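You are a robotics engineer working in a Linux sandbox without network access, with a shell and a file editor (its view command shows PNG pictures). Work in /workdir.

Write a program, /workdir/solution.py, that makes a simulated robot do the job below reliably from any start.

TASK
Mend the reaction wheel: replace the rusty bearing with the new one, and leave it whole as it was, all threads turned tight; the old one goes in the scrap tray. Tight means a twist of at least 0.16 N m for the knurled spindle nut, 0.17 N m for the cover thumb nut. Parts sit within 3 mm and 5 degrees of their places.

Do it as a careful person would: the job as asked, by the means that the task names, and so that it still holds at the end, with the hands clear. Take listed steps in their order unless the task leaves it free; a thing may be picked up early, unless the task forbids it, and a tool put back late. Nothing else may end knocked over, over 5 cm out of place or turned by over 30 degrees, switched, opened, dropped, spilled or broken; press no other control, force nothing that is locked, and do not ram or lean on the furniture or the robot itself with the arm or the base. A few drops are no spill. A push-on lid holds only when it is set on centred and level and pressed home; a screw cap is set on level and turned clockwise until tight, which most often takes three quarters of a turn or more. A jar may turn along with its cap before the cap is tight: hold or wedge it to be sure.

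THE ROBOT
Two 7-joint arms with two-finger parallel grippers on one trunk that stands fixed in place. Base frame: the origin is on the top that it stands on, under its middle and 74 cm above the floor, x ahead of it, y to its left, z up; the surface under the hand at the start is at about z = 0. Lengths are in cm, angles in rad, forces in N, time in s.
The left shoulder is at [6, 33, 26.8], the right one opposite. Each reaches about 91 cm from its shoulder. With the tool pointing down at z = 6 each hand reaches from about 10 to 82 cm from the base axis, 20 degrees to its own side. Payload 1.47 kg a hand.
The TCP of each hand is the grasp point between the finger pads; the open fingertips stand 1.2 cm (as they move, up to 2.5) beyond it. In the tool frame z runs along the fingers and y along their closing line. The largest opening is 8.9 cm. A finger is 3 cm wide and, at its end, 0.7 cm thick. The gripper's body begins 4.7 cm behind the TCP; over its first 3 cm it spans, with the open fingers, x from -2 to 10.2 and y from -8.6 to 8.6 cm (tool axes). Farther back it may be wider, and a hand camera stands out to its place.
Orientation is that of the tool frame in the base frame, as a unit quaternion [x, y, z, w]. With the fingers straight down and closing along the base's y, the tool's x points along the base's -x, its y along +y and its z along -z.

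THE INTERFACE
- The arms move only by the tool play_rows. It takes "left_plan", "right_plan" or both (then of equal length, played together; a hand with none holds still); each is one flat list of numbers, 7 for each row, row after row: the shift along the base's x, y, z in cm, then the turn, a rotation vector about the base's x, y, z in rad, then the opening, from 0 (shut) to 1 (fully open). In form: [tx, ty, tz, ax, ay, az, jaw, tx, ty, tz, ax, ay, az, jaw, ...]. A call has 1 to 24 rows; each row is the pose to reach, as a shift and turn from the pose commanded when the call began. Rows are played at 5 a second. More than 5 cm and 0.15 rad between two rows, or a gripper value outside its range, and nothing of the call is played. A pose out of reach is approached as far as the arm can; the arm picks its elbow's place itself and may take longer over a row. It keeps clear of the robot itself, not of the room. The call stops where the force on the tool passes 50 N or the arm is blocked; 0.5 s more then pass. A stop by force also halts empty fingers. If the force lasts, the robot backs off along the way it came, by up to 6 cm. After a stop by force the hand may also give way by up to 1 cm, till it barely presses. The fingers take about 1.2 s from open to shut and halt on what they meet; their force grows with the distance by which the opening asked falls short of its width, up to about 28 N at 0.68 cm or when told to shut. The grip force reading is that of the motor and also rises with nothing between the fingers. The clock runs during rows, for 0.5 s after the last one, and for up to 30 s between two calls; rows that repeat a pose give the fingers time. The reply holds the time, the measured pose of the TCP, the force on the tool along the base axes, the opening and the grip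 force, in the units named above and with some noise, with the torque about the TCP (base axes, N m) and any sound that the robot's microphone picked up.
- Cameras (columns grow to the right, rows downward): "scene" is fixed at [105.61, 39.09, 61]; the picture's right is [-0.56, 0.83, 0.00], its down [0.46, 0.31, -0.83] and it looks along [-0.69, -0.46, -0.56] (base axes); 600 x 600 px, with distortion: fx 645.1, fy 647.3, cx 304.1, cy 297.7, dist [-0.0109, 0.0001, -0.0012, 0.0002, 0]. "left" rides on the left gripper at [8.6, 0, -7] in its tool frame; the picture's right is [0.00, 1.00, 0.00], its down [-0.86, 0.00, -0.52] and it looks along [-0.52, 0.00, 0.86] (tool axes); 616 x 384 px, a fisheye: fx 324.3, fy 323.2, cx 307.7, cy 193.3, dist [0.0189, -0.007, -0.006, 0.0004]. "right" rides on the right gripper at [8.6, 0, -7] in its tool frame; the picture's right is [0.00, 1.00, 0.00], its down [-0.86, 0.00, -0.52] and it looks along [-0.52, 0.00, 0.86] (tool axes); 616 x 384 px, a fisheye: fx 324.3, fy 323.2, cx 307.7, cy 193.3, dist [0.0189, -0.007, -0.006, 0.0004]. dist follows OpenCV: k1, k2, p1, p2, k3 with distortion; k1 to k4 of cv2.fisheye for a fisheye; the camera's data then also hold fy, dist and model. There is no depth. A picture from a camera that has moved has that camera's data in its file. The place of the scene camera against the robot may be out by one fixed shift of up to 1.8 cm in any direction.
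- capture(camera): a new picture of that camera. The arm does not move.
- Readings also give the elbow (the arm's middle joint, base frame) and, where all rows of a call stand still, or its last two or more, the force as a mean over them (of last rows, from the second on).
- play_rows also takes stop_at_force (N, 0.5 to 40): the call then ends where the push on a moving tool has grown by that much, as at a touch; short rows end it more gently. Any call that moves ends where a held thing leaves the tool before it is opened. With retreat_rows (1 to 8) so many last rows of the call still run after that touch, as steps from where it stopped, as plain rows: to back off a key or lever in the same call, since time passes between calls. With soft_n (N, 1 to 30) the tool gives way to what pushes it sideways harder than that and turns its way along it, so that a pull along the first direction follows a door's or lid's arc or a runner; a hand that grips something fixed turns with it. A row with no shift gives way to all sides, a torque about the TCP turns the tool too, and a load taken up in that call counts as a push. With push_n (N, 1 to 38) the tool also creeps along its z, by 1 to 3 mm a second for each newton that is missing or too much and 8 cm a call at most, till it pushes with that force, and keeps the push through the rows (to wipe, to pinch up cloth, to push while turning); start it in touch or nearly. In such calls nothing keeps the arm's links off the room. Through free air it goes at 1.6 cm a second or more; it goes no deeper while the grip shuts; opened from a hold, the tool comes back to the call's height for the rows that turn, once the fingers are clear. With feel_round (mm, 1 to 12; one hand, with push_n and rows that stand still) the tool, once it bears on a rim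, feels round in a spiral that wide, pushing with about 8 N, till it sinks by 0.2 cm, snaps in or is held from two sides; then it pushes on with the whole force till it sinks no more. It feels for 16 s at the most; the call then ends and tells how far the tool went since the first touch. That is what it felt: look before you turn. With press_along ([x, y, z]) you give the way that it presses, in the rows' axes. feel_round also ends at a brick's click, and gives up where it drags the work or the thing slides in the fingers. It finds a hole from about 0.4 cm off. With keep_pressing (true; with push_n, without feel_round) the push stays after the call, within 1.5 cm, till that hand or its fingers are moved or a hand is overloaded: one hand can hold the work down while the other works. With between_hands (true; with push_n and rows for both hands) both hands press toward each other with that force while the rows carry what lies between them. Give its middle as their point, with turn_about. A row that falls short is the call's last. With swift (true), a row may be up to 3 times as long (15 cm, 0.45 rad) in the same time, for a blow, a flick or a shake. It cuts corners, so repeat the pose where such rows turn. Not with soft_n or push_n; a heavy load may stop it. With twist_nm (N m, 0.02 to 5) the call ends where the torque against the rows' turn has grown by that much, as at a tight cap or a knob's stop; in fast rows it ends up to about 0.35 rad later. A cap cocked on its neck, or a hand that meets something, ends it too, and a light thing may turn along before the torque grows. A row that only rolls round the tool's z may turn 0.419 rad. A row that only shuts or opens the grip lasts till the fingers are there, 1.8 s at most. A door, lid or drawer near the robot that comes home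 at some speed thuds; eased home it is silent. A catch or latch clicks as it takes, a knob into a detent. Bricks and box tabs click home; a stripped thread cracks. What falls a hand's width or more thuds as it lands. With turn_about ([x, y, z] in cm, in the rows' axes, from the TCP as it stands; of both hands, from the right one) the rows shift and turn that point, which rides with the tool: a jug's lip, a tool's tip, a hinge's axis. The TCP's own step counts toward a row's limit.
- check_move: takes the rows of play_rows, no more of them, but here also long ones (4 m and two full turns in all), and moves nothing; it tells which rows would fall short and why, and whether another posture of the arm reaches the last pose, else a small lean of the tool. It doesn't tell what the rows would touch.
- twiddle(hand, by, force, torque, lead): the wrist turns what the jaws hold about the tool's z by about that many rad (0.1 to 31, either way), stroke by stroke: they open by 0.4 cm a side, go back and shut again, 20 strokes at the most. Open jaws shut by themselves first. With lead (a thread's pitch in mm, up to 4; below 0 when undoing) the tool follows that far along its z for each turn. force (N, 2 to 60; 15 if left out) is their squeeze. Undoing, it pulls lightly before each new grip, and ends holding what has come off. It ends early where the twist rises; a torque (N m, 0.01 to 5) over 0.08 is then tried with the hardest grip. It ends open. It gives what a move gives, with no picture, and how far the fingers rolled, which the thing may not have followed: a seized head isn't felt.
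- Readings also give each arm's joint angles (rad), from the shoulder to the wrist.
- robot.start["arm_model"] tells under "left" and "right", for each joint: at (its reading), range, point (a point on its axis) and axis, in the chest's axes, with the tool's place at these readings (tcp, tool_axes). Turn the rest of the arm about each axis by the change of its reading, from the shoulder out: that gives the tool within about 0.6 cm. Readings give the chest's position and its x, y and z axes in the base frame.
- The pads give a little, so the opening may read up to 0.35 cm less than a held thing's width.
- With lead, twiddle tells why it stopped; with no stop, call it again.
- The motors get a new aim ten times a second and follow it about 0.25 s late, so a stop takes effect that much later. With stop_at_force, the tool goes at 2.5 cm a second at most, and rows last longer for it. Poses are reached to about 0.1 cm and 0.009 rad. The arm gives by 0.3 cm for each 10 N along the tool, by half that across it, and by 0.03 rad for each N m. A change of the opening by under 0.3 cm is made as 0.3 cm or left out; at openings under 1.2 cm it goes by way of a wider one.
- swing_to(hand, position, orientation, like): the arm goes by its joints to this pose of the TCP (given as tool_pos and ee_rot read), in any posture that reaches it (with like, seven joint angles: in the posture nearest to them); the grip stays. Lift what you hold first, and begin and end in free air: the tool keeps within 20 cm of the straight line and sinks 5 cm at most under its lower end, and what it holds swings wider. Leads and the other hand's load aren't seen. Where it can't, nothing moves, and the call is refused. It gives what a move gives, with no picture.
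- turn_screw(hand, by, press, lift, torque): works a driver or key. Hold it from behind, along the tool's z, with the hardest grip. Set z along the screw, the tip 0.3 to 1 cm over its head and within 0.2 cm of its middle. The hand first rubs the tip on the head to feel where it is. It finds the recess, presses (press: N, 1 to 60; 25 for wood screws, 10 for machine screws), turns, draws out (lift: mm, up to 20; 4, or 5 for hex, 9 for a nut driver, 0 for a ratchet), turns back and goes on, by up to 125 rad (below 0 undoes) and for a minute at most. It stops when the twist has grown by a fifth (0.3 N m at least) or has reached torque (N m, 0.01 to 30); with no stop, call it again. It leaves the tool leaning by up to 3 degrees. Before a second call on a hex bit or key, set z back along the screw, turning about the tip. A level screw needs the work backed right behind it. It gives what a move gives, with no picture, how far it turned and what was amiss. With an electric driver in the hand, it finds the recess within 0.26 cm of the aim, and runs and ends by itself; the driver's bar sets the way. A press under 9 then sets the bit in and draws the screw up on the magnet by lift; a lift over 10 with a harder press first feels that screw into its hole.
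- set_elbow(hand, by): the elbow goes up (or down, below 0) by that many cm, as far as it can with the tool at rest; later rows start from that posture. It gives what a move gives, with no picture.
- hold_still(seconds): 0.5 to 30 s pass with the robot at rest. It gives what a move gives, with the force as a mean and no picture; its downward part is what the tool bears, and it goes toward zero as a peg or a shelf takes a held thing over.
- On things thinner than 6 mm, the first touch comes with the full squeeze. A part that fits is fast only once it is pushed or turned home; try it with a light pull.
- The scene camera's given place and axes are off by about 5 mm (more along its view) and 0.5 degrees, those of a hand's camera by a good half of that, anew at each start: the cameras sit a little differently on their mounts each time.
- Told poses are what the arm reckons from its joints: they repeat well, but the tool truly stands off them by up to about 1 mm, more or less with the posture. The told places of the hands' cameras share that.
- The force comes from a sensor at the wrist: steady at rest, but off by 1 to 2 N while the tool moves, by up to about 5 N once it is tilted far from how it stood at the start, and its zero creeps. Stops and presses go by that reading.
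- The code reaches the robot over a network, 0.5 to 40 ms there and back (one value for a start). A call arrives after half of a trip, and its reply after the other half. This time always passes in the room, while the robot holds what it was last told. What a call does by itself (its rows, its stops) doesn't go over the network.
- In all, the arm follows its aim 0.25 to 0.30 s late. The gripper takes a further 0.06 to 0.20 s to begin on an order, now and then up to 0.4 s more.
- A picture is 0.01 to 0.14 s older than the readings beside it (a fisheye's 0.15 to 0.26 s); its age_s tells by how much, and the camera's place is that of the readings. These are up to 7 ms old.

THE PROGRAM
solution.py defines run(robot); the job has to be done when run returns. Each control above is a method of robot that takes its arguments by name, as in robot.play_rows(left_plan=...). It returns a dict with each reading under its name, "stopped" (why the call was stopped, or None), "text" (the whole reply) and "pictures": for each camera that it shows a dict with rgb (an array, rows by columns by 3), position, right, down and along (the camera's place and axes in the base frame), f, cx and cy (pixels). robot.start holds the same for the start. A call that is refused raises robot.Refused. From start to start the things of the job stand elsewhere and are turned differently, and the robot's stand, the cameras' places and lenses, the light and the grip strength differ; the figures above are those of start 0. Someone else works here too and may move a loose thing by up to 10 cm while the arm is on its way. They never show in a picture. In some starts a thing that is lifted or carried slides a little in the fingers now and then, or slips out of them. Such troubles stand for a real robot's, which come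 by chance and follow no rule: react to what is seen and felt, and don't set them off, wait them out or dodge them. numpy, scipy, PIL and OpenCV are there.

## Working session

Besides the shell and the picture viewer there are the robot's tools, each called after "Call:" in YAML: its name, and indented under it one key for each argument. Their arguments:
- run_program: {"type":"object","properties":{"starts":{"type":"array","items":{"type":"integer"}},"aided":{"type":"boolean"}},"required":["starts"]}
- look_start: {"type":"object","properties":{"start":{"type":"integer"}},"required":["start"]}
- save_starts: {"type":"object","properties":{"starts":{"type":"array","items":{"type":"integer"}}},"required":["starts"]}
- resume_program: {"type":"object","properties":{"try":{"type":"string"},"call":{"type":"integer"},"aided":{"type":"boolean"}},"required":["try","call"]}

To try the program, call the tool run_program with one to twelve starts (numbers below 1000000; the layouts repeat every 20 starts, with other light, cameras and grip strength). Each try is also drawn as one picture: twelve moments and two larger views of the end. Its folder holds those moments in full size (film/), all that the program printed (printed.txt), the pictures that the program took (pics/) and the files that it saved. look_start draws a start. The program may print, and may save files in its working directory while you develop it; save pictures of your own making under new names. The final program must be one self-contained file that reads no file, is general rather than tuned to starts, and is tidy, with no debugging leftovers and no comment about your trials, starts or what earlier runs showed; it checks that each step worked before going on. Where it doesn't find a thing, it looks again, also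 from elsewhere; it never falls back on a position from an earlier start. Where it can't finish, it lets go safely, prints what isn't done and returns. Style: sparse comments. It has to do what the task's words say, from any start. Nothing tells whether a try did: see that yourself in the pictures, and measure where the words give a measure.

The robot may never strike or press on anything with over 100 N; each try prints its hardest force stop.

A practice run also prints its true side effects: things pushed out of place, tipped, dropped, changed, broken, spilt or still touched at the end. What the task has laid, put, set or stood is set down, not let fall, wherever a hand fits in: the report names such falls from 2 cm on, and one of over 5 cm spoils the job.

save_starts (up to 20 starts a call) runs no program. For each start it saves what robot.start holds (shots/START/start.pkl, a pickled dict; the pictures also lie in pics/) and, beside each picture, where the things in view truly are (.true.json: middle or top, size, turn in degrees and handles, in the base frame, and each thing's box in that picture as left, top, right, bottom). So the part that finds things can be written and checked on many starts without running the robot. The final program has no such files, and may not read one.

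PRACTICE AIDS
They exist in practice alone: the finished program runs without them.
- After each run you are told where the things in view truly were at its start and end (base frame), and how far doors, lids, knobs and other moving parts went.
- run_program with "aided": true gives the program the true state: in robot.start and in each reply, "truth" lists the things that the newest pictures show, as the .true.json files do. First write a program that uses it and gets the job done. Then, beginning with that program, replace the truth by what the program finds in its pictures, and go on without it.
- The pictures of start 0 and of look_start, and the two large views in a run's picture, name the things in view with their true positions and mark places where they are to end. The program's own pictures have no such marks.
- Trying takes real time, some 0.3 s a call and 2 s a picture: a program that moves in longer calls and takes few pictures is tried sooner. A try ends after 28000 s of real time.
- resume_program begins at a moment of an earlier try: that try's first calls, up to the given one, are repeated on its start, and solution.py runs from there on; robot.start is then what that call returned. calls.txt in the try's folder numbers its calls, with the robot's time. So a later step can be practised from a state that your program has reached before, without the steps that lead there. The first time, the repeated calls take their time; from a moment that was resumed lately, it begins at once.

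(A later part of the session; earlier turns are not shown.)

View /workdir/v/m0.png

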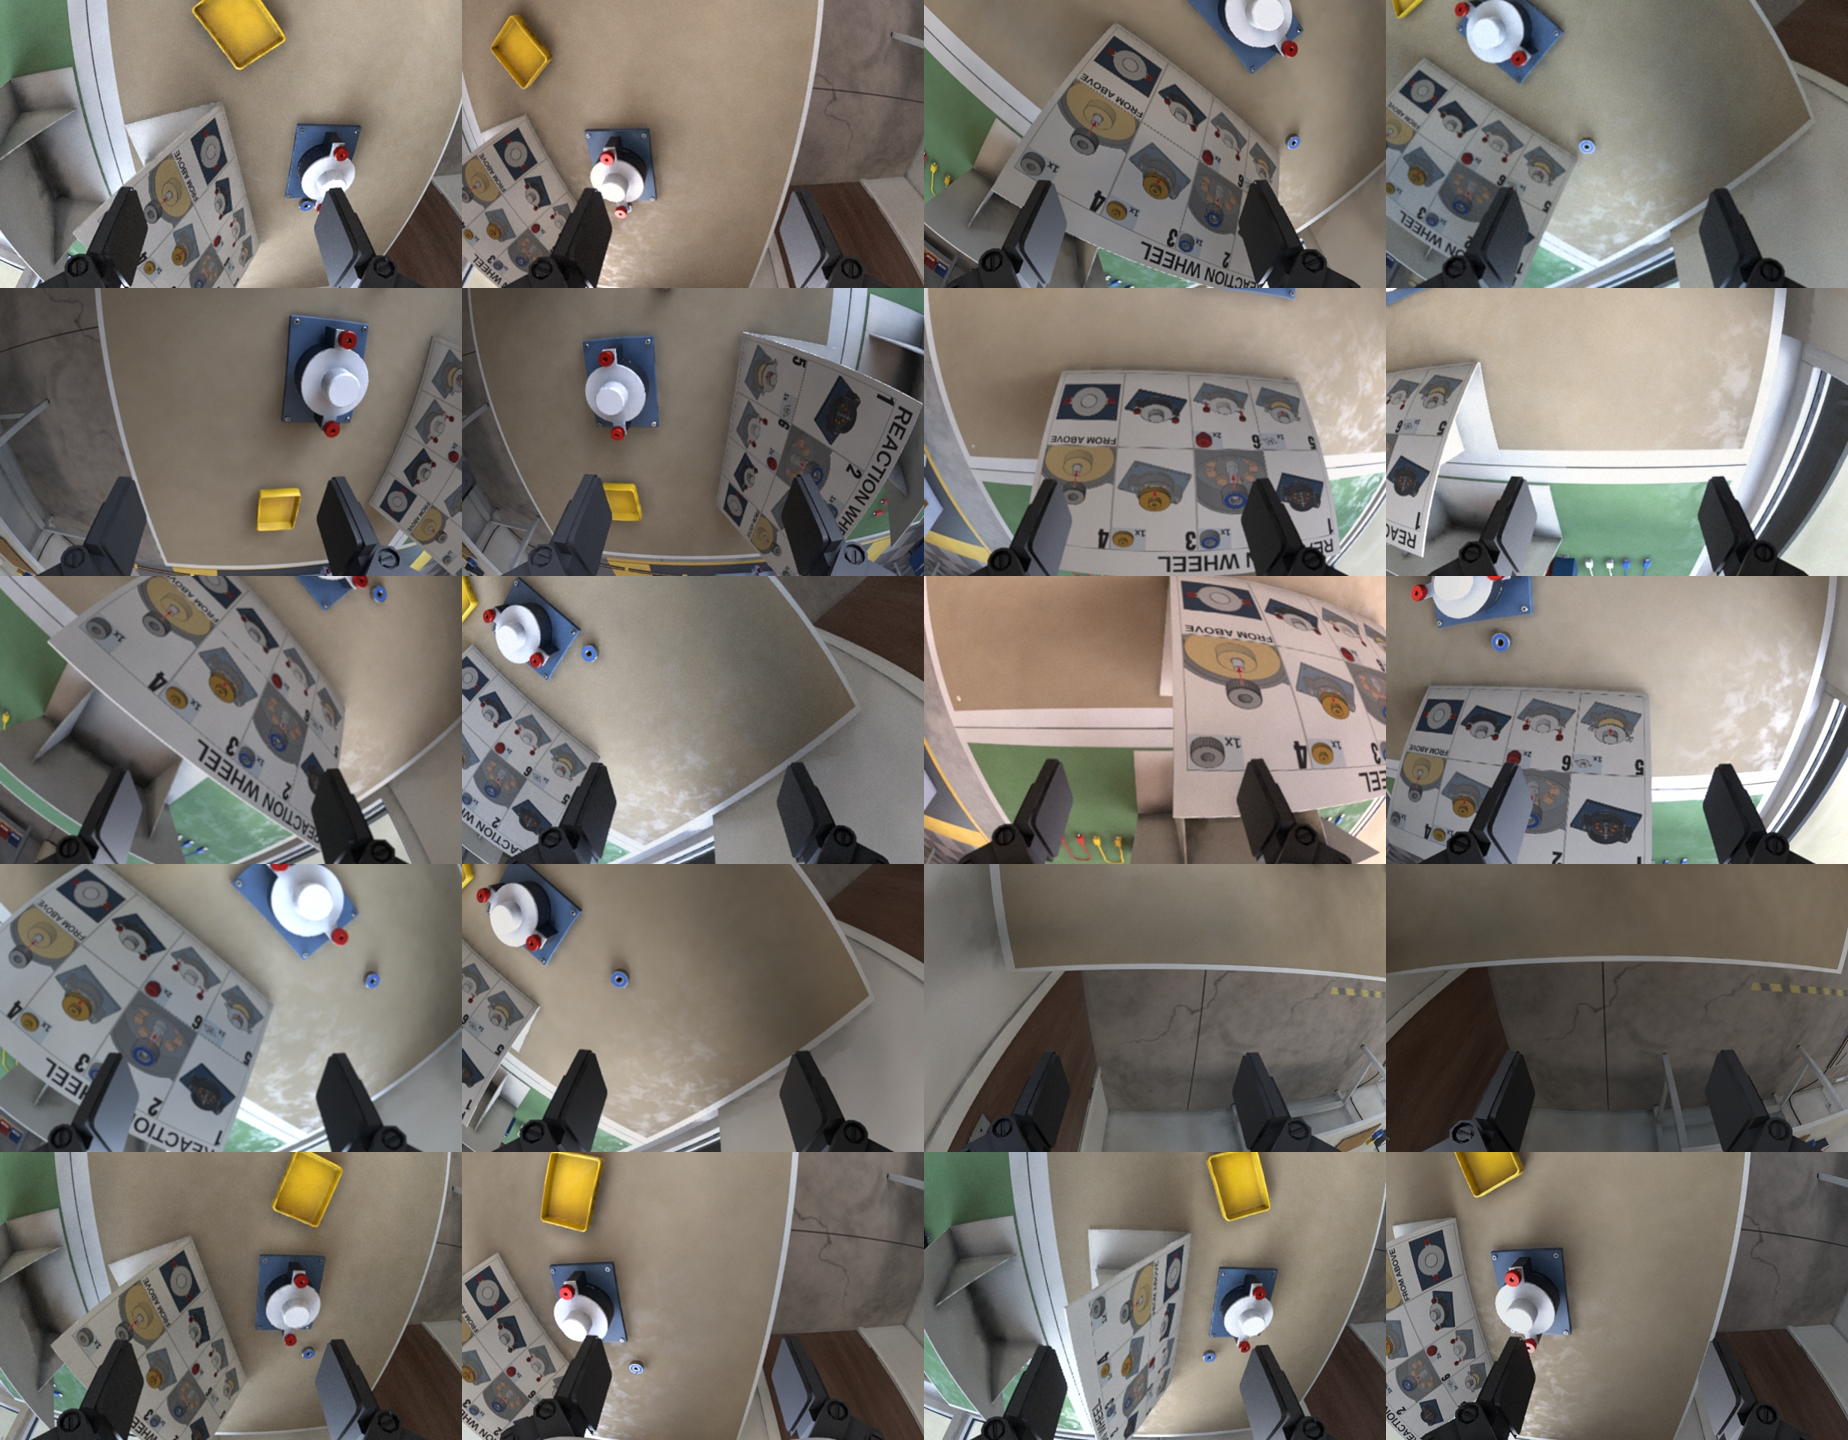

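```bash
cd /workdir; cat > solution.py <<'EOF'
import os, sys, time
import numpy as np
from scipy.spatial.transform import Rotation as Rot

DOWN = Rot.from_quat([0,1,0,0])
def ori(yaw): return Rot.from_rotvec([0,0,yaw])*DOWN

class H:
    def __init__(s, robot, hand):
        s.r=robot; s.h=hand; s.last=robot.start
        s.p=np.array(s.last[hand+'_tool_pos']); s.R=Rot.from_quat(s.last[hand+'_ee_rot']); s.jaw=1.0
    def go(s,p=None,R=None,jaw=None,step=3.0,hold=0,**kw):
        p=s.p if p is None else np.array(p,float); R=s.R if R is None else R
        jaw=s.jaw if jaw is None else jaw
        d=p-s.p; w=(R*s.R.inv()).as_rotvec()
        n=max(1,int(np.ceil(max(np.linalg.norm(d)/step,np.linalg.norm(w)/0.14))))
        rows=[list(d*(i+1)/n)+list(w*(i+1)/n)+[jaw] for i in range(n)]
        rows+= [rows[-1]]*hold
        t=time.time()
        o=s.r.play_rows(**{s.h+'_plan':[float(x) for r in rows for x in r]},**kw)
        s.last=o; s.p=p; s.R=R; s.jaw=jaw
        print('go',np.round(p,2),o[s.h+'_tool_pos'],o[s.h+'_wrist_force'],o[s.h+'_grip_width'],o['stopped'],list(o['pictures']),round(time.time()-t,2))
        return o

def run(robot):
    print(os.getcwd(), os.listdir('.'), sys.version, os.path.exists('/workdir/shots'))
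    print([a for a in dir(robot) if not a.startswith('_')])
    print(robot.start['truth'])
    L=H(robot,'left')
    o=L.go([42,3.7,20])
    print(o['text']); print(o.keys())
    t=time.time()
    o=robot.capture(camera='left'); print(time.time()-t); print(o['text']); print(o.get('truth'))
    o=robot.check_move(left_plan=[40,0,0,0,0,0,1]); print(o)
    o=robot.check_move(left_plan=[0,0,0,0,0,1.5,1,0,0,0,0,0,3,1]); print(o['text'])
    o=robot.check_move(left_plan=[0,0,0,0,0,-1.5,1,0,0,0,0,0,-3,1]); print(o['text'])
    L.go([38.7,3.7,12],ori(0),jaw=0.6)
    o=robot.capture(camera='left')
    L.go([38.7,3.7,7.6])
    o=robot.capture(camera='left')
    o=L.go(jaw=0.0,hold=2)
    o=robot.capture(camera='left')
    print(o['text'])
    t=time.time()
    o=robot.twiddle(hand='left',by=-12,force=30,lead=-1.0)
    print(time.time()-t,o['text'])
    o=robot.capture(camera='left'); print(o.get('truth'))
EOF
```

```text
(no output)
```

Call:
run_program:
  starts: [12]
  aided: true

```text
start 12: the program ran to its end; ended at 18 s after 13 calls; force stops 0; side effects: none; picture: runs/003_start12/film.png
truly, at the start (base frame, cm): new bearing middle [61.8, 9.1, 0.7], turned 6.0 degrees; domed wheel cover middle [45.5, 3.7, 6.9], turned -180.0 degrees; cover thumb nut middle [52.3, 3.7, 6.6], turned -180.0 degrees; cover thumb nut middle [38.7, 3.7, 6.6], turned -180.0 degrees; scrap top [18.4, -8.5, 0.4], turned -159.0 degrees; leaflet middle [55.3, -16.4, 13.3], turned 178.0 degrees; scrap tray middle [18.4, -8.5, 1.3], turned -159.0 degrees
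truly, at the end (base frame, cm): new bearing middle [61.8, 9.1, 0.7], turned 6.0 degrees; domed wheel cover middle [45.5, 3.7, 6.9], turned -180.0 degrees; cover thumb nut middle [52.3, 3.7, 6.6], turned -180.0 degrees; cover thumb nut middle [38.7, 3.7, 6.6], turned -179.0 degrees; scrap top [18.4, -8.5, 0.4], turned -159.0 degrees; scrap tray middle [18.4, -8.5, 1.3], turned -159.0 degrees; leaflet middle [55.3, -16.4, 13.3], turned 178.0 degrees
.4], 'yaw': -159.0}, {'name': 'leaflet', 'centre': [55.3, -16.4, 13.3], 'size': [42.0, 19.3, 26.5], 'yaw': 178.0, 'tilt': 0, 'foot_top_z': [0.0, 26.5]}, {'name': 'scrap tray', 'centre': [18.4, -8.5, 1.3], 'size': [12.0, 9.0, 2.5], 'yaw': -159.0, 'tilt': 0, 'foot_top_z': [0.0, 2.5]}], 'pictures': {}}
every row is in reach
left hand would fall short: row 2 (row 2: joint 7 at its end (1 is at the shoulder); short by 0.0 cm and 1.484 rad; another posture of the arm reaches the last pose)
go [38.7  3.7 12. ] [38.73, 3.76, 12.03] [0.0, 0.0, 0.2] 5.29 None [] 1.23
go [38.7  3.7  7.6] [38.7, 3.7, 7.58] [0.0, 0.0, 0.0] 5.29 None [] 1.07
go [38.7  3.7  7.6] [38.71, 3.65, 7.6] [0.1, -0.2, 0.3] 2.35 None [] 3.23
taken
21.61348271369934 time_s: 18.2
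left_tool_pos: [38.65, 3.65, 7.66]
left_ee_rot: [-0.052, 0.999, -0.003, 0.0]
left_wrist_force: [0.1, 0.0, -0.1]
left_mean force: [0.18, -0.05, -0.08]
left_wrist_torque: [0.0, 0.02, 0.0]
left_grip_width: 3.56
left_gripper_force: 0.0
left_joint angles: [1.784, 0.3, -1.051, 2.335, 0.419, 0.695, -2.615]
left_elbow: [8.09, 21.08, 53.99]
right_tool_pos: [37.12, -12.51, 37.07]
right_ee_rot: [0.0, 1.0, 0.0, 0.0]
right_wrist_force: [0.1, 0.0, 0.1]
right_mean force: [0.04, -0.04, 0.14]
right_wrist_torque: [0.0, 0.02, 0.0]
right_grip_width: 8.88
right_gripper_force: 0.0
right_joint angles: [1.018, -0.372, -0.344, 1.976, -0.122, 1.518, -2.438]
right_elbow: [4.29, -39.09, 55.9]
chest position: [0.0, -0.01, 26.79]
chest axes: [[1.0, 0.0, 0.0], [0.0, 1.0, 0.0], [0.0, 0.0, 1.0]]
fingers rolled: -0.105
strokes: 2
stopped: it turns too hard, or the strokes slip, at about 1.06 N m
[{'name': 'new bearing', 'centre': [61.8, 9.1, 0.7], 'size': [3.2, 3.2, 1.4], 'yaw': 6.0, 'tilt': 0, 'foot_top_z': [0.0, 1.4]}, {'name': 'domed wheel cover', 'centre': [45.5, 3.7, 6.9], 'size': [15.8, 10.8, 3.3], 'yaw': -180.0, 'tilt': 0, 'foot_top_z': [5.2, 8.5]}, {'name': 'cover thumb nut', 'centre': [52.3, 3.7, 6.6], 'size': [2.4, 2.4, 2.0], 'yaw': -180.0, 'tilt': 0, 'foot_top_z': [5.6, 7.6]}, {'name': 'cover thumb nut', 'centre': [38.7, 3.7, 6.6], 'size': [2.4, 2.4, 2.0], 'yaw': -179.0, 'tilt': 0, 'foot_top_z': [5.6, 7.6]}, {'name': 'scrap', 'top': [18.4, -8.5, 0.4], 'size': [11.4, 8.4], 'yaw': -159.0}, {'name': 'scrap tray', 'centre': [18.4, -8.5, 1.3], 'size': [12.0, 9.0, 2.5], 'yaw': -159.0, 'tilt': 0, 'foot_top_z': [0.0, 2.5]}, {'name': 'leaflet', 'centre': [55.3, -16.4, 13.3], 'size': [42.0, 19.3, 26.5], 'yaw': 178.0, 'tilt': 0, 'foot_top_z': [0.0, 26.5]}]
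```

```bash
cd /workdir; ls -R runs/003_start12 | head -60; cut -c1-600 runs/003_start12/printed.txt | head -50; cat runs/003_start12/calls.txt | cut -c1-200
```

```text
runs/003_start12:
calls.txt
film
film.png
pics
printed.txt
solution.py

runs/003_start12/film:
00_0s.png
01_0s.png
02_7s.png
03_7s.png
04_7s.png
05_7s.png
06_18s.png
07_18s.png
08_18s.png
09_18s.png
10_18s.png
11_18s.png

runs/003_start12/pics:
000_left.json
000_left.png
000_right.json
000_right.png
000_scene.json
000_scene.png
002_left.json
002_left.png
007_left.json
007_left.png
009_left.json
009_left.png
012_left.json
012_left.png
015_left.json
015_left.png
/workdir/runs/003_start12 ['.link', 'solution.py', 'printed.txt', 'pics'] 3.13.15 (main, Aug  5 2026, 12:25:43) [GCC 15.3.0] True
['Refused', 'start']
[{'name': 'new bearing', 'centre': [61.8, 9.1, 0.7], 'size': [3.2, 3.2, 1.4], 'yaw': 6.0, 'tilt': 0, 'foot_top_z': [0.0, 1.4]}, {'name': 'domed wheel cover', 'centre': [45.5, 3.7, 6.9], 'size': [15.8, 10.8, 3.3], 'yaw': -180.0, 'tilt': 0, 'foot_top_z': [5.2, 8.5]}, {'name': 'cover thumb nut', 'centre': [52.3, 3.7, 6.6], 'size': [2.4, 2.4, 2.0], 'yaw': -180.0, 'tilt': 0, 'foot_top_z': [5.6, 7.6]}, {'name': 'cover thumb nut', 'centre': [38.7, 3.7, 6.6], 'size': [2.4, 2.4, 2.0], 'yaw': -180.0, 'tilt': 0, 'foot_top_z': [5.6, 7.6]}, {'name': 'scrap', 'top': [18.4, -8.5, 0.4], 'size': [11.4, 8.4], '
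go [42.   3.7 20. ] [41.99, 3.66, 19.99] [0.0, -0.1, 0.2] 8.88 None [] 2.45
time_s: 2.2
left_tool_pos: [41.99, 3.66, 19.99]
left_ee_rot: [-0.001, 1.0, 0.0, 0.0]
left_wrist_force: [0.0, -0.1, 0.2]
left_wrist_torque: [0.0, 0.01, 0.0]
left_grip_width: 8.88
left_gripper_force: 0.0
left_joint angles: [2.073, 0.077, -1.412, 2.108, 0.089, 1.023, -2.525]
left_elbow: [9.1, 27.8, 55.99]
right_tool_pos: [37.12, -12.52, 37.07]
right_ee_rot: [0.0, 1.0, 0.0, 0.0]
right_wrist_force: [0.1, -0.1, 0.0]
right_wrist_torque: [0.01, 0.02, 0.0]
right_grip_width: 8.88
right_gripper_force: 0.0
right_joint angles: [1.018, -0.372, -0.344, 1.976, -0.122, 1.518, -2.438]
right_elbow: [4.29, -39.09, 55.9]
left joints allow a turn about the tool's z of: [1.222, -6.283]
chest position: [0.0, -0.01, 26.79]
chest axes: [[1.0, 0.0, 0.0], [0.0, 1.0, 0.0], [0.0, 0.0, 1.0]]
dict_keys(['stopped', 'text', 'time_s', 'left_tool_pos', 'left_ee_rot', 'left_wrist_force', 'left_wrist_torque', 'left_grip_width', 'left_gripper_force', 'left_joint angles', 'left_elbow', 'right_tool_pos', 'right_ee_rot', 'right_wrist_force', 'right_wrist_torque', 'right_grip_width', 'right_gripper_force', 'right_joint angles', 'right_elbow', "left joints allow a turn about the tool's z of", 'chest position', 'chest axes', 'truth', 'pictures'])
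1.3904907703399658
taken
[{'name': 'new bearing', 'centre': [61.8, 9.1, 0.7], 'size': [3.2, 3.2, 1.4], 'yaw': 6.0, 'tilt': 0, 'foot_top_z': [0.0, 1.4]}, {'name': 'domed wheel cover', 'centre': [45.5, 3.7, 6.9], 'size': [15.8, 10.8, 3.3], 'yaw': -180.0, 'tilt': 0, 'foot_top_z': [5.2, 8.5]}, {'name': 'cover thumb nut', 'centre': [52.3, 3.7, 6.6], 'size': [2.4, 2.4, 2.0], 'yaw': -180.0, 'tilt': 0, 'foot_top_z': [5.6, 7.6]}, {'name': 'cover thumb nut', 'centre': [38.7, 3.7, 6.6], 'size': [2.4, 2.4, 2.0], 'yaw': -180.0, 'tilt': 0, 'foot_top_z': [5.6, 7.6]}, {'name': 'scrap', 'top': [18.4, -8.5, 0.4], 'size': [11.4, 8.4], '
{'stopped': None, 'text': 'left hand would fall short: row 1 (row 1: the arm is stretched; short by 12.4 cm and 0.0 rad; no clear posture reaches the last pose from here)', 'left hand would fall short': 'row 1 (row 1: the arm is stretched; short by 12.4 cm and 0.0 rad; no clear posture reaches the last pose from here)', 'truth': [{'name': 'new bearing', 'centre': [61.8, 9.1, 0.7], 'size': [3.2, 3.2, 1.4], 'yaw': 6.0, 'tilt': 0, 'foot_top_z': [0.0, 1.4]}, {'name': 'domed wheel cover', 'centre': [45.5, 3.7, 6.9], 'size': [15.8, 10.8, 3.3], 'yaw': -180.0, 'tilt': 0, 'foot_top_z': [5.2, 8.5]}, {'n
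every row is in reach
left hand would fall short: row 2 (row 2: joint 7 at its end (1 is at the shoulder); short by 0.0 cm and 1.484 rad; another posture of the arm reaches the last pose)
go [38.7  3.7 12. ] [38.73, 3.76, 12.03] [0.0, 0.0, 0.2] 5.29 None [] 1.23
go [38.7  3.7  7.6] [38.7, 3.7, 7.58] [0.0, 0.0, 0.0] 5.29 None [] 1.07
go [38.7  3.7  7.6] [38.71, 3.65, 7.6] [0.1, -0.2, 0.3] 2.35 None [] 3.23
taken
21.61348271369934 time_s: 18.2
left_tool_pos: [38.65, 3.65, 7.66]
left_ee_rot: [-0.052, 0.999, -0.003, 0.0]
left_wrist_force: [0.1, 0.0, -0.1]
left_mean force: [0.18, -0.05, -0.08]
left_wrist_torque: [0.0, 0.02, 0.0]
left_grip_width: 3.56
left_gripper_force: 0.0
left_joint angles: [1.784, 0.3, -1.051, 2.335, 0.419, 0.695, -2.615]
left_elbow: [8.09, 21.08, 53.99]
right_tool_pos: [37.12, -12.51, 37.07]
right_ee_rot: [0.0, 1.0, 0.0, 0.0]
right_wrist_force: [0.1, 0.0, 0.1]
right_mean force: [0.04, -0.04, 0.14]
right_wrist_torque: [0.0, 0.02, 0.0]
1 2.2 s play_rows
2 2.2 s capture
3 2.3 s check_move
4 2.3 s check_move
5 2.3 s check_move
6 3.5 s play_rows
7 3.5 s capture
8 4.5 s play_rows
9 4.5 s capture
10 6.5 s play_rows
11 6.5 s capture
12 18.2 s twiddle
13 18.2 s capture
```

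View /workdir/runs/003_start12/film.png

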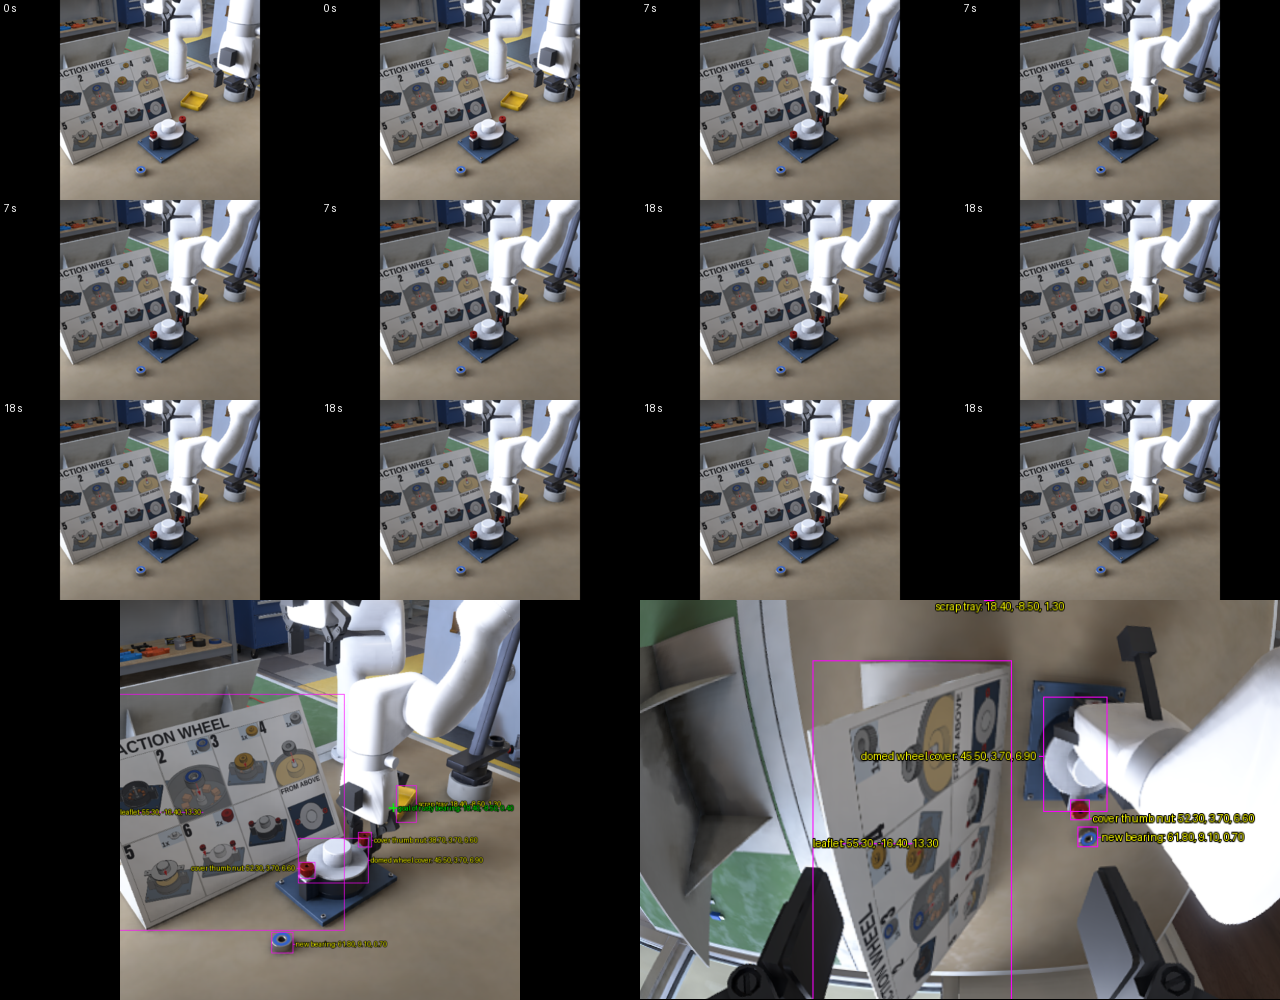

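```bash
cd /workdir; cat > mont.py <<'EOF'
import sys,glob
from PIL import Image, ImageDraw
def mont(files,out,cols=2,scale=1.0,crop=None):
    ims=[Image.open(f).convert('RGB') for f in files]
    if crop: ims=[i.crop(crop) for i in ims]
    ims=[i.resize((int(i.width*scale),int(i.height*scale)),Image.LANCZOS) for i in ims]
    w=max(i.width for i in ims);h=max(i.height for i in ims)
    W=Image.new('RGB',(w*cols,h*((len(ims)+cols-1)//cols)))
    for k,i in enumerate(ims):
        W.paste(i,((k%cols)*w,(k//cols)*h)); ImageDraw.Draw(W).text(((k%cols)*w+3,(k//cols)*h+3),files[k].split('/')[-1],fill=(255,255,0))
    W.save(out)
if __name__=='__main__':
    import argparse
    p=argparse.ArgumentParser();p.add_argument('files',nargs='+');p.add_argument('-c',type=int,default=2);p.add_argument('-s',type=float,default=1.0);p.add_argument('-o',default='v/a.png');p.add_argument('--crop',default=None)
    a=p.parse_args(); mont(a.files,a.o,a.c,a.s,tuple(map(int,a.crop.split(','))) if a.crop else None)
EOF
python3 mont.py runs/003_start12/pics/0{02,07,09,12}_left.png -s 1.3
```

```text
(no output)
```

View /workdir/v/a.png

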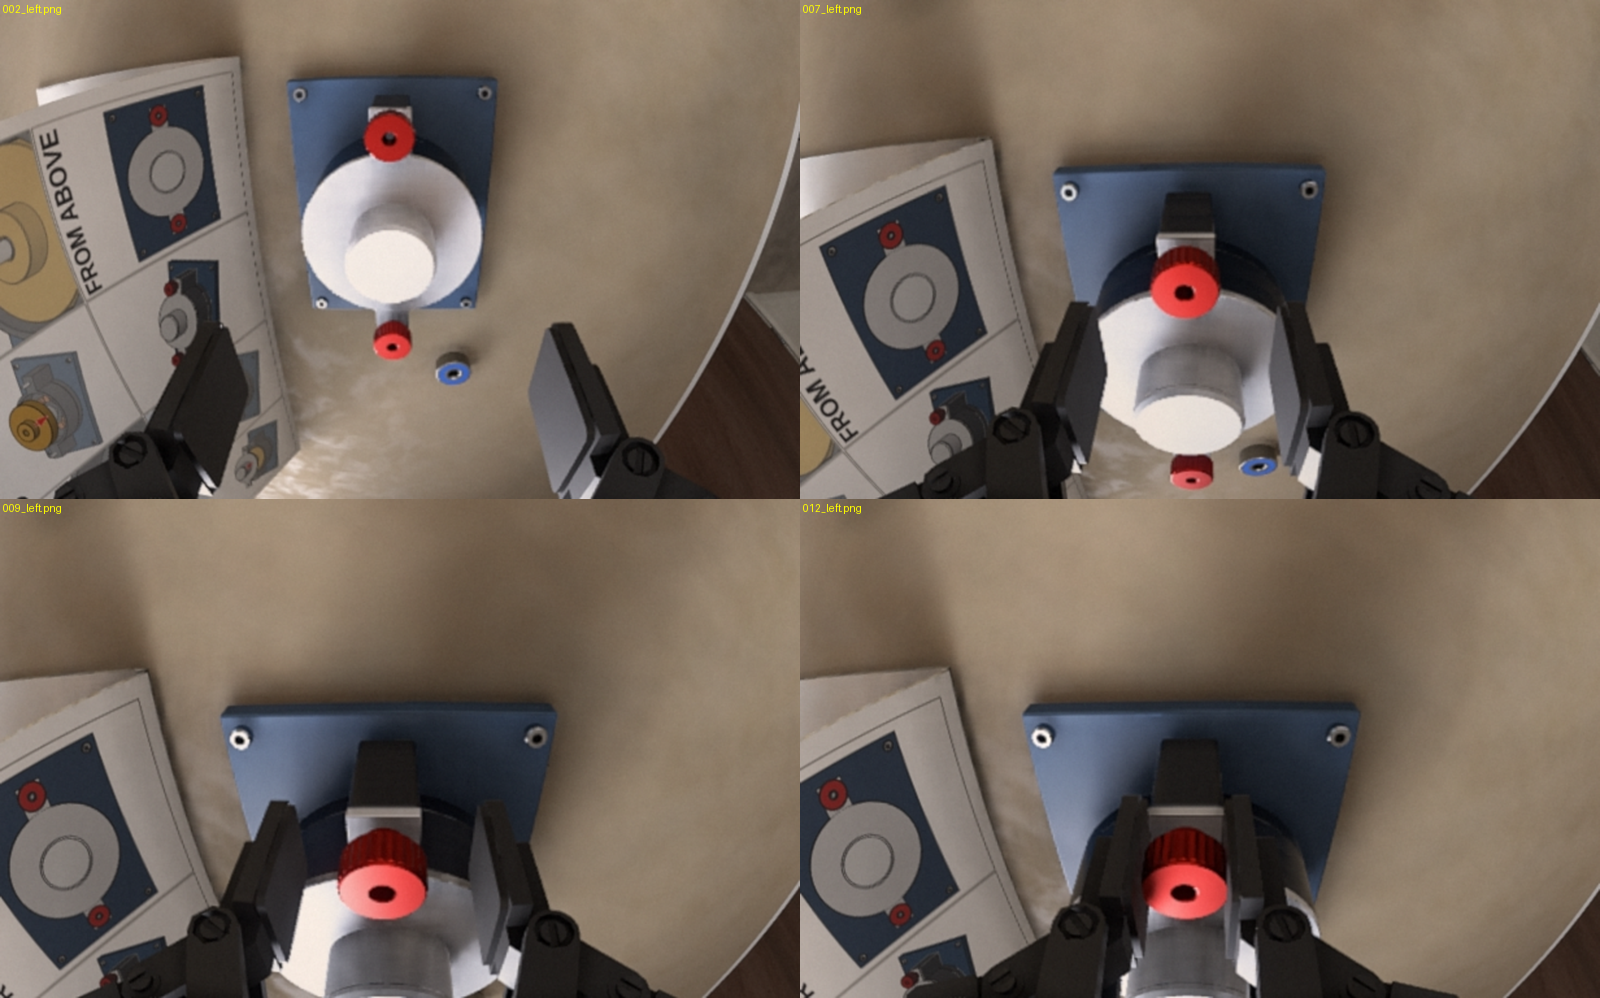

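```bash
cd /workdir; cat > dev.py <<'EOF'
import os, sys, time
import numpy as np
from scipy.spatial.transform import Rotation as Rot
np.set_printoptions(precision=2,suppress=True)
DOWN = Rot.from_quat([0,1,0,0])
def ori(yaw): return Rot.from_rotvec([0,0,yaw])*DOWN
STD={'time_s','chest position','chest axes','truth','pictures','text','stopped'}
class H:
    def __init__(s, robot, hand, jaw=None):
        s.r=robot; s.h=hand; s.last=robot.start; s.sync(robot.start)
        s.jaw=robot.start[hand+'_grip_width']/8.88 if jaw is None else jaw
        s.jaw=min(1,s.jaw)
    def sync(s,o):
        s.p=np.array(o[s.h+'_tool_pos']); s.R=Rot.from_quat(o[s.h+'_ee_rot'])
    def yaw(s,o=None):
        R=s.R if o is None else Rot.from_quat(o[s.h+'_ee_rot'])
        return (R*DOWN.inv()).as_rotvec()
    def rep(s,tag,o,t):
        h=s.h; s.last=o
        extra={k:v for k,v in o.items() if k not in STD and not k.startswith(('left_','right_')) and 'joints allow' not in k}
        print(tag,'t',o['time_s'],o[h+'_tool_pos'],s.yaw(o),'F',o[h+'_wrist_force'],'T',o[h+'_wrist_torque'],'w',o[h+'_grip_width'],o[h+'_gripper_force'],'j7',o[h+'_joint angles'][6],o['stopped'] or '',extra or '',f'[{time.time()-t:.1f}]')
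    def rows(s,rows,**kw):
        t=time.time()
        o=s.r.play_rows(**{s.h+'_plan':[float(x) for r in rows for x in r]},**kw)
        r=rows[-1]; s.p=s.p+np.array(r[:3]); s.R=Rot.from_rotvec(r[3:6])*s.R; s.jaw=r[6]
        if o['stopped'] or 'push_n' in kw or 'soft_n' in kw: s.sync(o)
        s.rep('rows',o,t); return o
    def go(s,p=None,R=None,jaw=None,step=4.0,hold=0,astep=0.14,**kw):
        p=s.p if p is None else np.array(p,float); R=s.R if R is None else R
        jaw=s.jaw if jaw is None else jaw
        d=p-s.p; w=(R*s.R.inv()).as_rotvec()
        n=max(1,int(np.ceil(max(np.linalg.norm(d)/step,np.linalg.norm(w)/astep))))
        rows=[list(d*(i+1)/n)+list(w*(i+1)/n)+[jaw] for i in range(n)]
        rows+= [rows[-1]]*hold
        return s.rows(rows,**kw)
    def up(s,dz,**kw): return s.go(s.p+[0,0,dz],**kw)
    def roll(s,a,dz=0,astep=0.41,**kw):
        n=int(np.ceil(abs(a)/astep))
        return s.rows([[0,0,dz*(i+1)/n,0,0,a*(i+1)/n,s.jaw] for i in range(n)],**kw)
    def grip(s,w): return s.go(jaw=w/8.88)
    def twiddle(s,**kw):
        t=time.time(); o=s.r.twiddle(hand=s.h,**kw); s.sync(o); s.rep('twiddle',o,t); return o
    def look(s,names=(),cam=None):
        o=s.r.capture(camera=cam or s.h)
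        for t in o.get('truth',[]):
            if names=='all' or any(n in t['name'] for n in names): print('    ',{k:v for k,v in t.items()})
        return o
EOF
cat > solution.py <<'EOF'
import sys; sys.path.insert(0,'/workdir')
from dev import *
def run(robot):
    L=H(robot,'left')
    L.go([38.7,3.7,12],ori(0),jaw=0.4)
    L.go([38.7,3.7,8.6])
    L.grip(0)
    L.look(['nut'])
    for i in range(4):
        L.roll(0.05)
    L.roll(1.0)
    L.roll(2.0)
    L.roll(2.0)
    L.look(['nut'])
    L.grip(3.2)
    L.roll(-5.2)
    L.grip(0)
    L.roll(5.2)
    L.look(['nut'])
    L.grip(3.2)
    L.roll(-3)
    o=L.twiddle(by=-25,force=20,lead=-1.0); print(o['text'])
    L.look(['nut'])
EOF
```

```text
(no output)
```

Call:
run_program:
  starts: [12]
  aided: true

```text
start 12: the program ran to its end; ended at 89 s after 21 calls; force stops 0; side effects: none; picture: runs/004_start12/film.png
truly, at the start (base frame, cm): new bearing middle [61.8, 9.1, 0.7], turned 6.0 degrees; domed wheel cover middle [45.5, 3.7, 6.9], turned -180.0 degrees; cover thumb nut middle [52.3, 3.7, 6.6], turned -180.0 degrees; cover thumb nut middle [38.7, 3.7, 6.6], turned -180.0 degrees; scrap top [18.4, -8.5, 0.4], turned -159.0 degrees; leaflet middle [55.3, -16.4, 13.3], turned 178.0 degrees; scrap tray middle [18.4, -8.5, 1.3], turned -159.0 degrees
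truly, at the end (base frame, cm): new bearing middle [61.8, 9.1, 0.7], turned 6.0 degrees; domed wheel cover middle [45.5, 3.7, 6.9], turned -180.0 degrees; cover thumb nut middle [52.3, 3.7, 6.6], turned -180.0 degrees; cover thumb nut middle [38.7, 3.7, 7.0], turned -157.0 degrees; scrap top [18.4, -8.5, 0.4], turned -159.0 degrees; scrap tray middle [18.4, -8.5, 1.3], turned -159.0 degrees; leaflet middle [55.3, -16.4, 13.3], turned 178.0 degrees
52.3, 3.7, 6.6], 'size': [2.4, 2.4, 2.0], 'yaw': -180.0, 'tilt': 0, 'foot_top_z': [5.6, 7.6]}
     {'name': 'cover thumb nut', 'centre': [38.7, 3.7, 6.7], 'size': [2.4, 2.4, 2.0], 'yaw': 118.0, 'tilt': 0, 'foot_top_z': [5.7, 7.7]}
rows t 14.3 [38.7, 3.72, 8.65] [ 0.    0.   -1.08] F [0.3, 0.1, 0.2] T [-0.02, 0.03, -0.01] w 3.16 0.2 j7 3.026   [2.3]
rows t 17.4 [38.72, 3.66, 8.62] [ 0.  0. -0.] F [0.2, 0.2, -0.3] T [-0.02, 0.02, -0.01] w 3.16 0.0 j7 -1.618   [3.2]
rows t 18.6 [38.7, 3.72, 8.63] [ 0.    0.01 -0.  ] F [0.1, 2.6, 0.2] T [0.01, 0.09, -0.01] w 2.4 28.2 j7 -1.62   [3.3]
rows t 21.8 [38.69, 3.74, 8.65] [-0.    0.   -1.08] F [-1.1, 3.2, 1.2] T [-0.03, -0.04, -0.03] w 2.4 28.1 j7 3.032   [10.8]
     {'name': 'cover thumb nut', 'centre': [52.3, 3.7, 6.6], 'size': [2.4, 2.4, 2.0], 'yaw': -180.0, 'tilt': 0, 'foot_top_z': [5.6, 7.6]}
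     {'name': 'cover thumb nut', 'centre': [38.7, 3.7, 6.8], 'size': [2.4, 2.4, 2.0], 'yaw': 56.0, 'tilt': 0, 'foot_top_z': [5.8, 7.8]}
rows t 23.0 [38.69, 3.71, 8.63] [ 0.   -0.   -1.09] F [0.1, 0.0, -0.4] T [0.0, 0.01, -0.01] w 3.27 0.2 j7 3.028   [1.8]
rows t 25.2 [38.72, 3.67, 8.64] [-0.    0.01  2.2 ] F [0.1, 0.0, -0.3] T [0.0, 0.03, -0.01] w 3.27 0.1 j7 0.433   [3.2]
twiddle t 88.8 [38.71, 3.72, 8.83] [-0.01 -0.01 -1.46] F [-0.1, 0.2, 0.0] T [-0.02, -0.01, -0.01] w 3.51 0.2 j7 2.662  {'fingers rolled': -15.184, 'strokes': 6} [94.3]
time_s: 88.8
left_tool_pos: [38.71, 3.72, 8.83]
left_ee_rot: [0.668, 0.744, -0.004, 0.003]
left_wrist_force: [-0.1, 0.2, 0.0]
left_mean force: [-0.19, 0.13, 0.2]
left_wrist_torque: [-0.02, -0.01, -0.01]
left_grip_width: 3.51
left_gripper_force: 0.2
left_joint angles: [2.77, -0.262, -2.04, 2.337, -0.349, 0.709, 2.662]
left_elbow: [16.89, 32.19, 54.5]
right_tool_pos: [37.12, -12.53, 37.06]
right_ee_rot: [0.0, 1.0, 0.0, 0.0]
right_wrist_force: [0.2, -0.3, 0.0]
right_mean force: [0.15, -0.39, 0.07]
right_wrist_torque: [0.05, 0.02, -0.01]
right_grip_width: 8.88
right_gripper_force: 0.0
right_joint angles: [1.018, -0.372, -0.342, 1.977, -0.122, 1.518, -2.438]
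right_elbow: [4.29, -39.09, 55.9]
chest position: [0.0, -0.01, 26.79]
chest axes: [[1.0, 0.0, 0.0], [0.0, 1.0, 0.0], [0.0, 0.0, 1.0]]
fingers rolled: -15.184
strokes: 6
     {'name': 'cover thumb nut', 'centre': [52.3, 3.7, 6.6], 'size': [2.4, 2.4, 2.0], 'yaw': -180.0, 'tilt': 0, 'foot_top_z': [5.6, 7.6]}
     {'name': 'cover thumb nut', 'centre': [38.7, 3.7, 7.0], 'size': [2.4, 2.4, 2.0], 'yaw': -157.0, 'tilt': 0, 'foot_top_z': [6.0, 8.0]}
```

```bash
cd /workdir; head -22 runs/004_start12/printed.txt | cut -c1-220
```

```text
rows t 2.1 [38.66, 3.75, 11.98] [0. 0. 0.] F [0.3, 0.2, 0.0] T [-0.02, 0.05, 0.0] w 3.56 0.1 j7 -2.189   [2.2]
rows t 2.9 [38.74, 3.65, 8.58] [0. 0. 0.] F [-0.1, 0.2, 0.2] T [-0.03, -0.01, -0.01] w 3.56 0.1 j7 -2.077   [0.9]
rows t 4.0 [38.71, 3.7, 8.55] [0. 0. 0.] F [-0.3, 1.7, 0.0] T [-0.06, 0.07, 0.04] w 2.4 27.9 j7 -2.077   [2.0]
     {'name': 'cover thumb nut', 'centre': [52.3, 3.7, 6.6], 'size': [2.4, 2.4, 2.0], 'yaw': -180.0, 'tilt': 0, 'foot_top_z': [5.6, 7.6]}
     {'name': 'cover thumb nut', 'centre': [38.7, 3.7, 6.6], 'size': [2.4, 2.4, 2.0], 'yaw': -180.0, 'tilt': 0, 'foot_top_z': [5.6, 7.6]}
rows t 5.6 [38.71, 3.7, 8.55] [0.   0.   0.05] F [0.4, -0.9, -0.1] T [0.05, -0.03, -0.04] w 2.4 27.9 j7 -2.037   [3.5]
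rows t 6.4 [38.71, 3.7, 8.55] [0.  0.  0.1] F [0.7, -0.5, 0.0] T [0.01, -0.03, -0.02] w 2.4 27.5 j7 -2.004   [2.3]
rows t 7.2 [38.71, 3.7, 8.55] [0.   0.   0.14] F [0.8, -0.7, 0.2] T [-0.01, 0.01, -0.02] w 2.4 28.2 j7 -1.963   [1.9]
rows t 8.0 [38.71, 3.7, 8.55] [0.  0.  0.2] F [0.6, -1.1, -0.3] T [0.01, 0.05, -0.03] w 2.4 27.9 j7 -1.918   [1.8]
rows t 9.1 [38.72, 3.69, 8.57] [0.  0.  1.2] F [0.4, -0.6, -0.4] T [0.02, -0.01, -0.02] w 2.4 28.1 j7 -0.906   [3.1]
rows t 10.7 [38.72, 3.71, 8.64] [ 0.   -0.   -3.08] F [0.7, -1.4, -2.1] T [0.05, -0.06, -0.01] w 2.4 28.3 j7 1.08   [3.8]
rows t 12.3 [38.69, 3.71, 8.66] [ 0.    0.   -1.08] F [0.8, -1.3, -1.9] T [0.0, 0.02, 0.02] w 2.4 27.5 j7 3.028   [4.8]
     {'name': 'cover thumb nut', 'centre': [52.3, 3.7, 6.6], 'size': [2.4, 2.4, 2.0], 'yaw': -180.0, 'tilt': 0, 'foot_top_z': [5.6, 7.6]}
     {'name': 'cover thumb nut', 'centre': [38.7, 3.7, 6.7], 'size': [2.4, 2.4, 2.0], 'yaw': 118.0, 'tilt': 0, 'foot_top_z': [5.7, 7.7]}
rows t 14.3 [38.7, 3.72, 8.65] [ 0.    0.   -1.08] F [0.3, 0.1, 0.2] T [-0.02, 0.03, -0.01] w 3.16 0.2 j7 3.026   [2.3]
rows t 17.4 [38.72, 3.66, 8.62] [ 0.  0. -0.] F [0.2, 0.2, -0.3] T [-0.02, 0.02, -0.01] w 3.16 0.0 j7 -1.618   [3.2]
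rows t 18.6 [38.7, 3.72, 8.63] [ 0.    0.01 -0.  ] F [0.1, 2.6, 0.2] T [0.01, 0.09, -0.01] w 2.4 28.2 j7 -1.62   [3.3]
rows t 21.8 [38.69, 3.74, 8.65] [-0.    0.   -1.08] F [-1.1, 3.2, 1.2] T [-0.03, -0.04, -0.03] w 2.4 28.1 j7 3.032   [10.8]
     {'name': 'cover thumb nut', 'centre': [52.3, 3.7, 6.6], 'size': [2.4, 2.4, 2.0], 'yaw': -180.0, 'tilt': 0, 'foot_top_z': [5.6, 7.6]}
     {'name': 'cover thumb nut', 'centre': [38.7, 3.7, 6.8], 'size': [2.4, 2.4, 2.0], 'yaw': 56.0, 'tilt': 0, 'foot_top_z': [5.8, 7.8]}
rows t 23.0 [38.69, 3.71, 8.63] [ 0.   -0.   -1.09] F [0.1, 0.0, -0.4] T [0.0, 0.01, -0.01] w 3.27 0.2 j7 3.028   [1.8]
rows t 25.2 [38.72, 3.67, 8.64] [-0.    0.01  2.2 ] F [0.1, 0.0, -0.3] T [0.0, 0.03, -0.01] w 3.27 0.1 j7 0.433   [3.2]
```

```bash
cd /workdir; cat > solution.py <<'EOF'
import sys; sys.path.insert(0,'/workdir')
from dev import *
def unscrew(L,stroke,n=12):
    for k in range(n):
        L.grip(0)
        L.roll(stroke,dz=0.1*stroke/6.283)
        z=L.p[2]
        o=L.up(0.15,hold=2)
        L.look(['nut'])
        if o['left_wrist_force'][2]>-1.5:
            return True
        L.up(-0.15)
        L.grip(3.2)
        L.roll(-stroke)
def run(robot):
    L=H(robot,'left')
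    L.roll(-4.82)
    L.go([38.7,3.7,9.0],ori(0))
    unscrew(L,4.6)
    L.up(3,step=1)
    L.look('all')
    L.look(cam='scene')
    L.go([38,18,12],ori(0))
    L.go([38,18,4])
    L.go([38,18,2.5],stop_at_force=2,step=0.3)
    L.look(['nut'])
    L.grip(3.6)
    L.go([38,18,13])
    L.look(['nut'])
    L.go([52.3,3.7,13])
    L.go([52.3,3.7,8.6])
    unscrew(L,4.6)
    L.up(3,step=1)
    L.look('all')
    L.go([44,18,12],ori(0))
    L.go([44,18,4])
    L.go([44,18,2.5],stop_at_force=2,step=0.3)
    L.grip(3.6)
    L.go([44,18,14],jaw=0.7)
    L.go([45.5,3.7,14])
    L.look('all')
    L.go([45.5,3.7,8.8])
    L.grip(0)
    L.look('all')
    L.up(6,step=0.7)
    L.look('all')
    L.look('all',cam='scene')
    L.go([55,22,14.8])
    L.look('all',cam='scene')
    L.go([55,22,5.5])
    L.go([55,22,3],stop_at_force=2,step=0.3)
    L.look('all')
    L.grip(6)
    L.up(12)
    L.go([45.5,3.7,20])
    L.look('all')
    L.go([45.5,3.7,13])
    L.look('all')
EOF
```

```text
(no output)
```

Call:
resume_program:
  try: "004_start12"
  call: 21
  aided: true

```text
start 12: the program crashed; ended at 233 s after 104 calls; force stops 1, the hardest at 62 N; side effects: rw cover is still touched; rw nut0 is still touched; picture: runs/005_start12/film.png
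truly, at the start (base frame, cm): new bearing middle [61.8, 9.1, 0.7], turned 6.0 degrees; domed wheel cover middle [45.5, 3.7, 6.9], turned -180.0 degrees; cover thumb nut middle [52.3, 3.7, 6.6], turned -180.0 degrees; cover thumb nut middle [38.7, 3.7, 6.6], turned -180.0 degrees; scrap top [18.4, -8.5, 0.4], turned -159.0 degrees; leaflet middle [55.3, -16.4, 13.3], turned 178.0 degrees; scrap tray middle [18.4, -8.5, 1.3], turned -159.0 degrees
truly, at the end (base frame, cm): new bearing middle [61.8, 9.1, 0.7], turned 6.0 degrees; domed wheel cover middle [45.5, 3.7, 6.9], turned -180.0 degrees; cover thumb nut middle [52.3, 3.7, 7.2], turned 42.0 degrees; cover thumb nut middle [38.0, 18.0, 1.0], turned 11.0 degrees; scrap top [18.4, -8.5, 0.4], turned -159.0 degrees; leaflet middle [55.3, -16.4, 13.3], turned 178.0 degrees; scrap tray middle [18.4, -8.5, 1.3], turned -159.0 degrees
': 'new bearing', 'centre': [61.8, 9.1, 0.7], 'size': [3.2, 3.2, 1.4], 'yaw': 6.0, 'tilt': 0, 'foot_top_z': [0.0, 1.4]}
     {'name': 'domed wheel cover', 'centre': [45.5, 3.7, 6.9], 'size': [15.8, 10.8, 3.3], 'yaw': -180.0, 'tilt': 0, 'foot_top_z': [5.2, 8.5]}
     {'name': 'cover thumb nut', 'centre': [52.3, 3.8, 10.4], 'size': [2.4, 2.4, 2.0], 'yaw': 39.0, 'tilt': 0, 'foot_top_z': [9.4, 11.4]}
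     {'name': 'cover thumb nut', 'centre': [38.0, 18.0, 1.0], 'size': [2.4, 2.4, 2.0], 'yaw': 11.0, 'tilt': 0, 'foot_top_z': [0.0, 2.0]}
     {'name': 'scrap', 'top': [18.4, -8.5, 0.4], 'size': [11.4, 8.4], 'yaw': -159.0}
     {'name': 'leaflet', 'centre': [55.3, -16.4, 13.3], 'size': [42.0, 19.3, 26.5], 'yaw': 178.0, 'tilt': 0, 'foot_top_z': [0.0, 26.5]}
     {'name': 'scrap tray', 'centre': [18.4, -8.5, 1.3], 'size': [12.0, 9.0, 2.5], 'yaw': -159.0, 'tilt': 0, 'foot_top_z': [0.0, 2.5]}
rows t 231.8 [52.24, 3.83, 12.34] [ 0.   -0.    0.11] F [-0.2, -0.2, -0.5] T [0.03, -0.03, 0.0] w 2.4 28.1 j7 3.06  {'left hand out of reach, approached as far as the arm can': 'row 1 (row 1: joint 7 at its end (1 is at the shoulder); short by 1.2 cm and 0.122 rad)'} [1.5]
rows t 233.0 [52.55, 3.71, 8.03] [ 0.   -0.02  0.1 ] F [-0.8, 0.4, 1.5] T [0.06, -0.04, 0.0] w 2.35 28.1 j7 3.06 stopped in row 2 (left hand): the force on the tool passed its limit at 62 N (the readings are from after the stop); the commanded pose is now the measured one {'stops so far': '1, the hardest at 62 N', 'stopped in row 2 (left hand)': 'the force on the tool passed its limit at 62 N (the readings are from after the stop); the commanded pose is now the measured one'} [2.3]
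Traceback (most recent call last):
  File "solution.py", line 37, in run
    L.go([44,18,2.5],stop_at_force=2,step=0.3)
    ~~~~^^^^^^^^^^^^^^^^^^^^^^^^^^^^^^^^^^^^^^
  File "/workdir/dev.py", line 35, in go
    return s.rows(rows,**kw)
           ~~~~~~^^^^^^^^^^^
  File "/workdir/dev.py", line 24, in rows
    o=s.r.play_rows(**{s.h+'_plan':[float(x) for r in rows for x in r]},**kw)
Refused: plan must be a list of 7 to 168 entries
```

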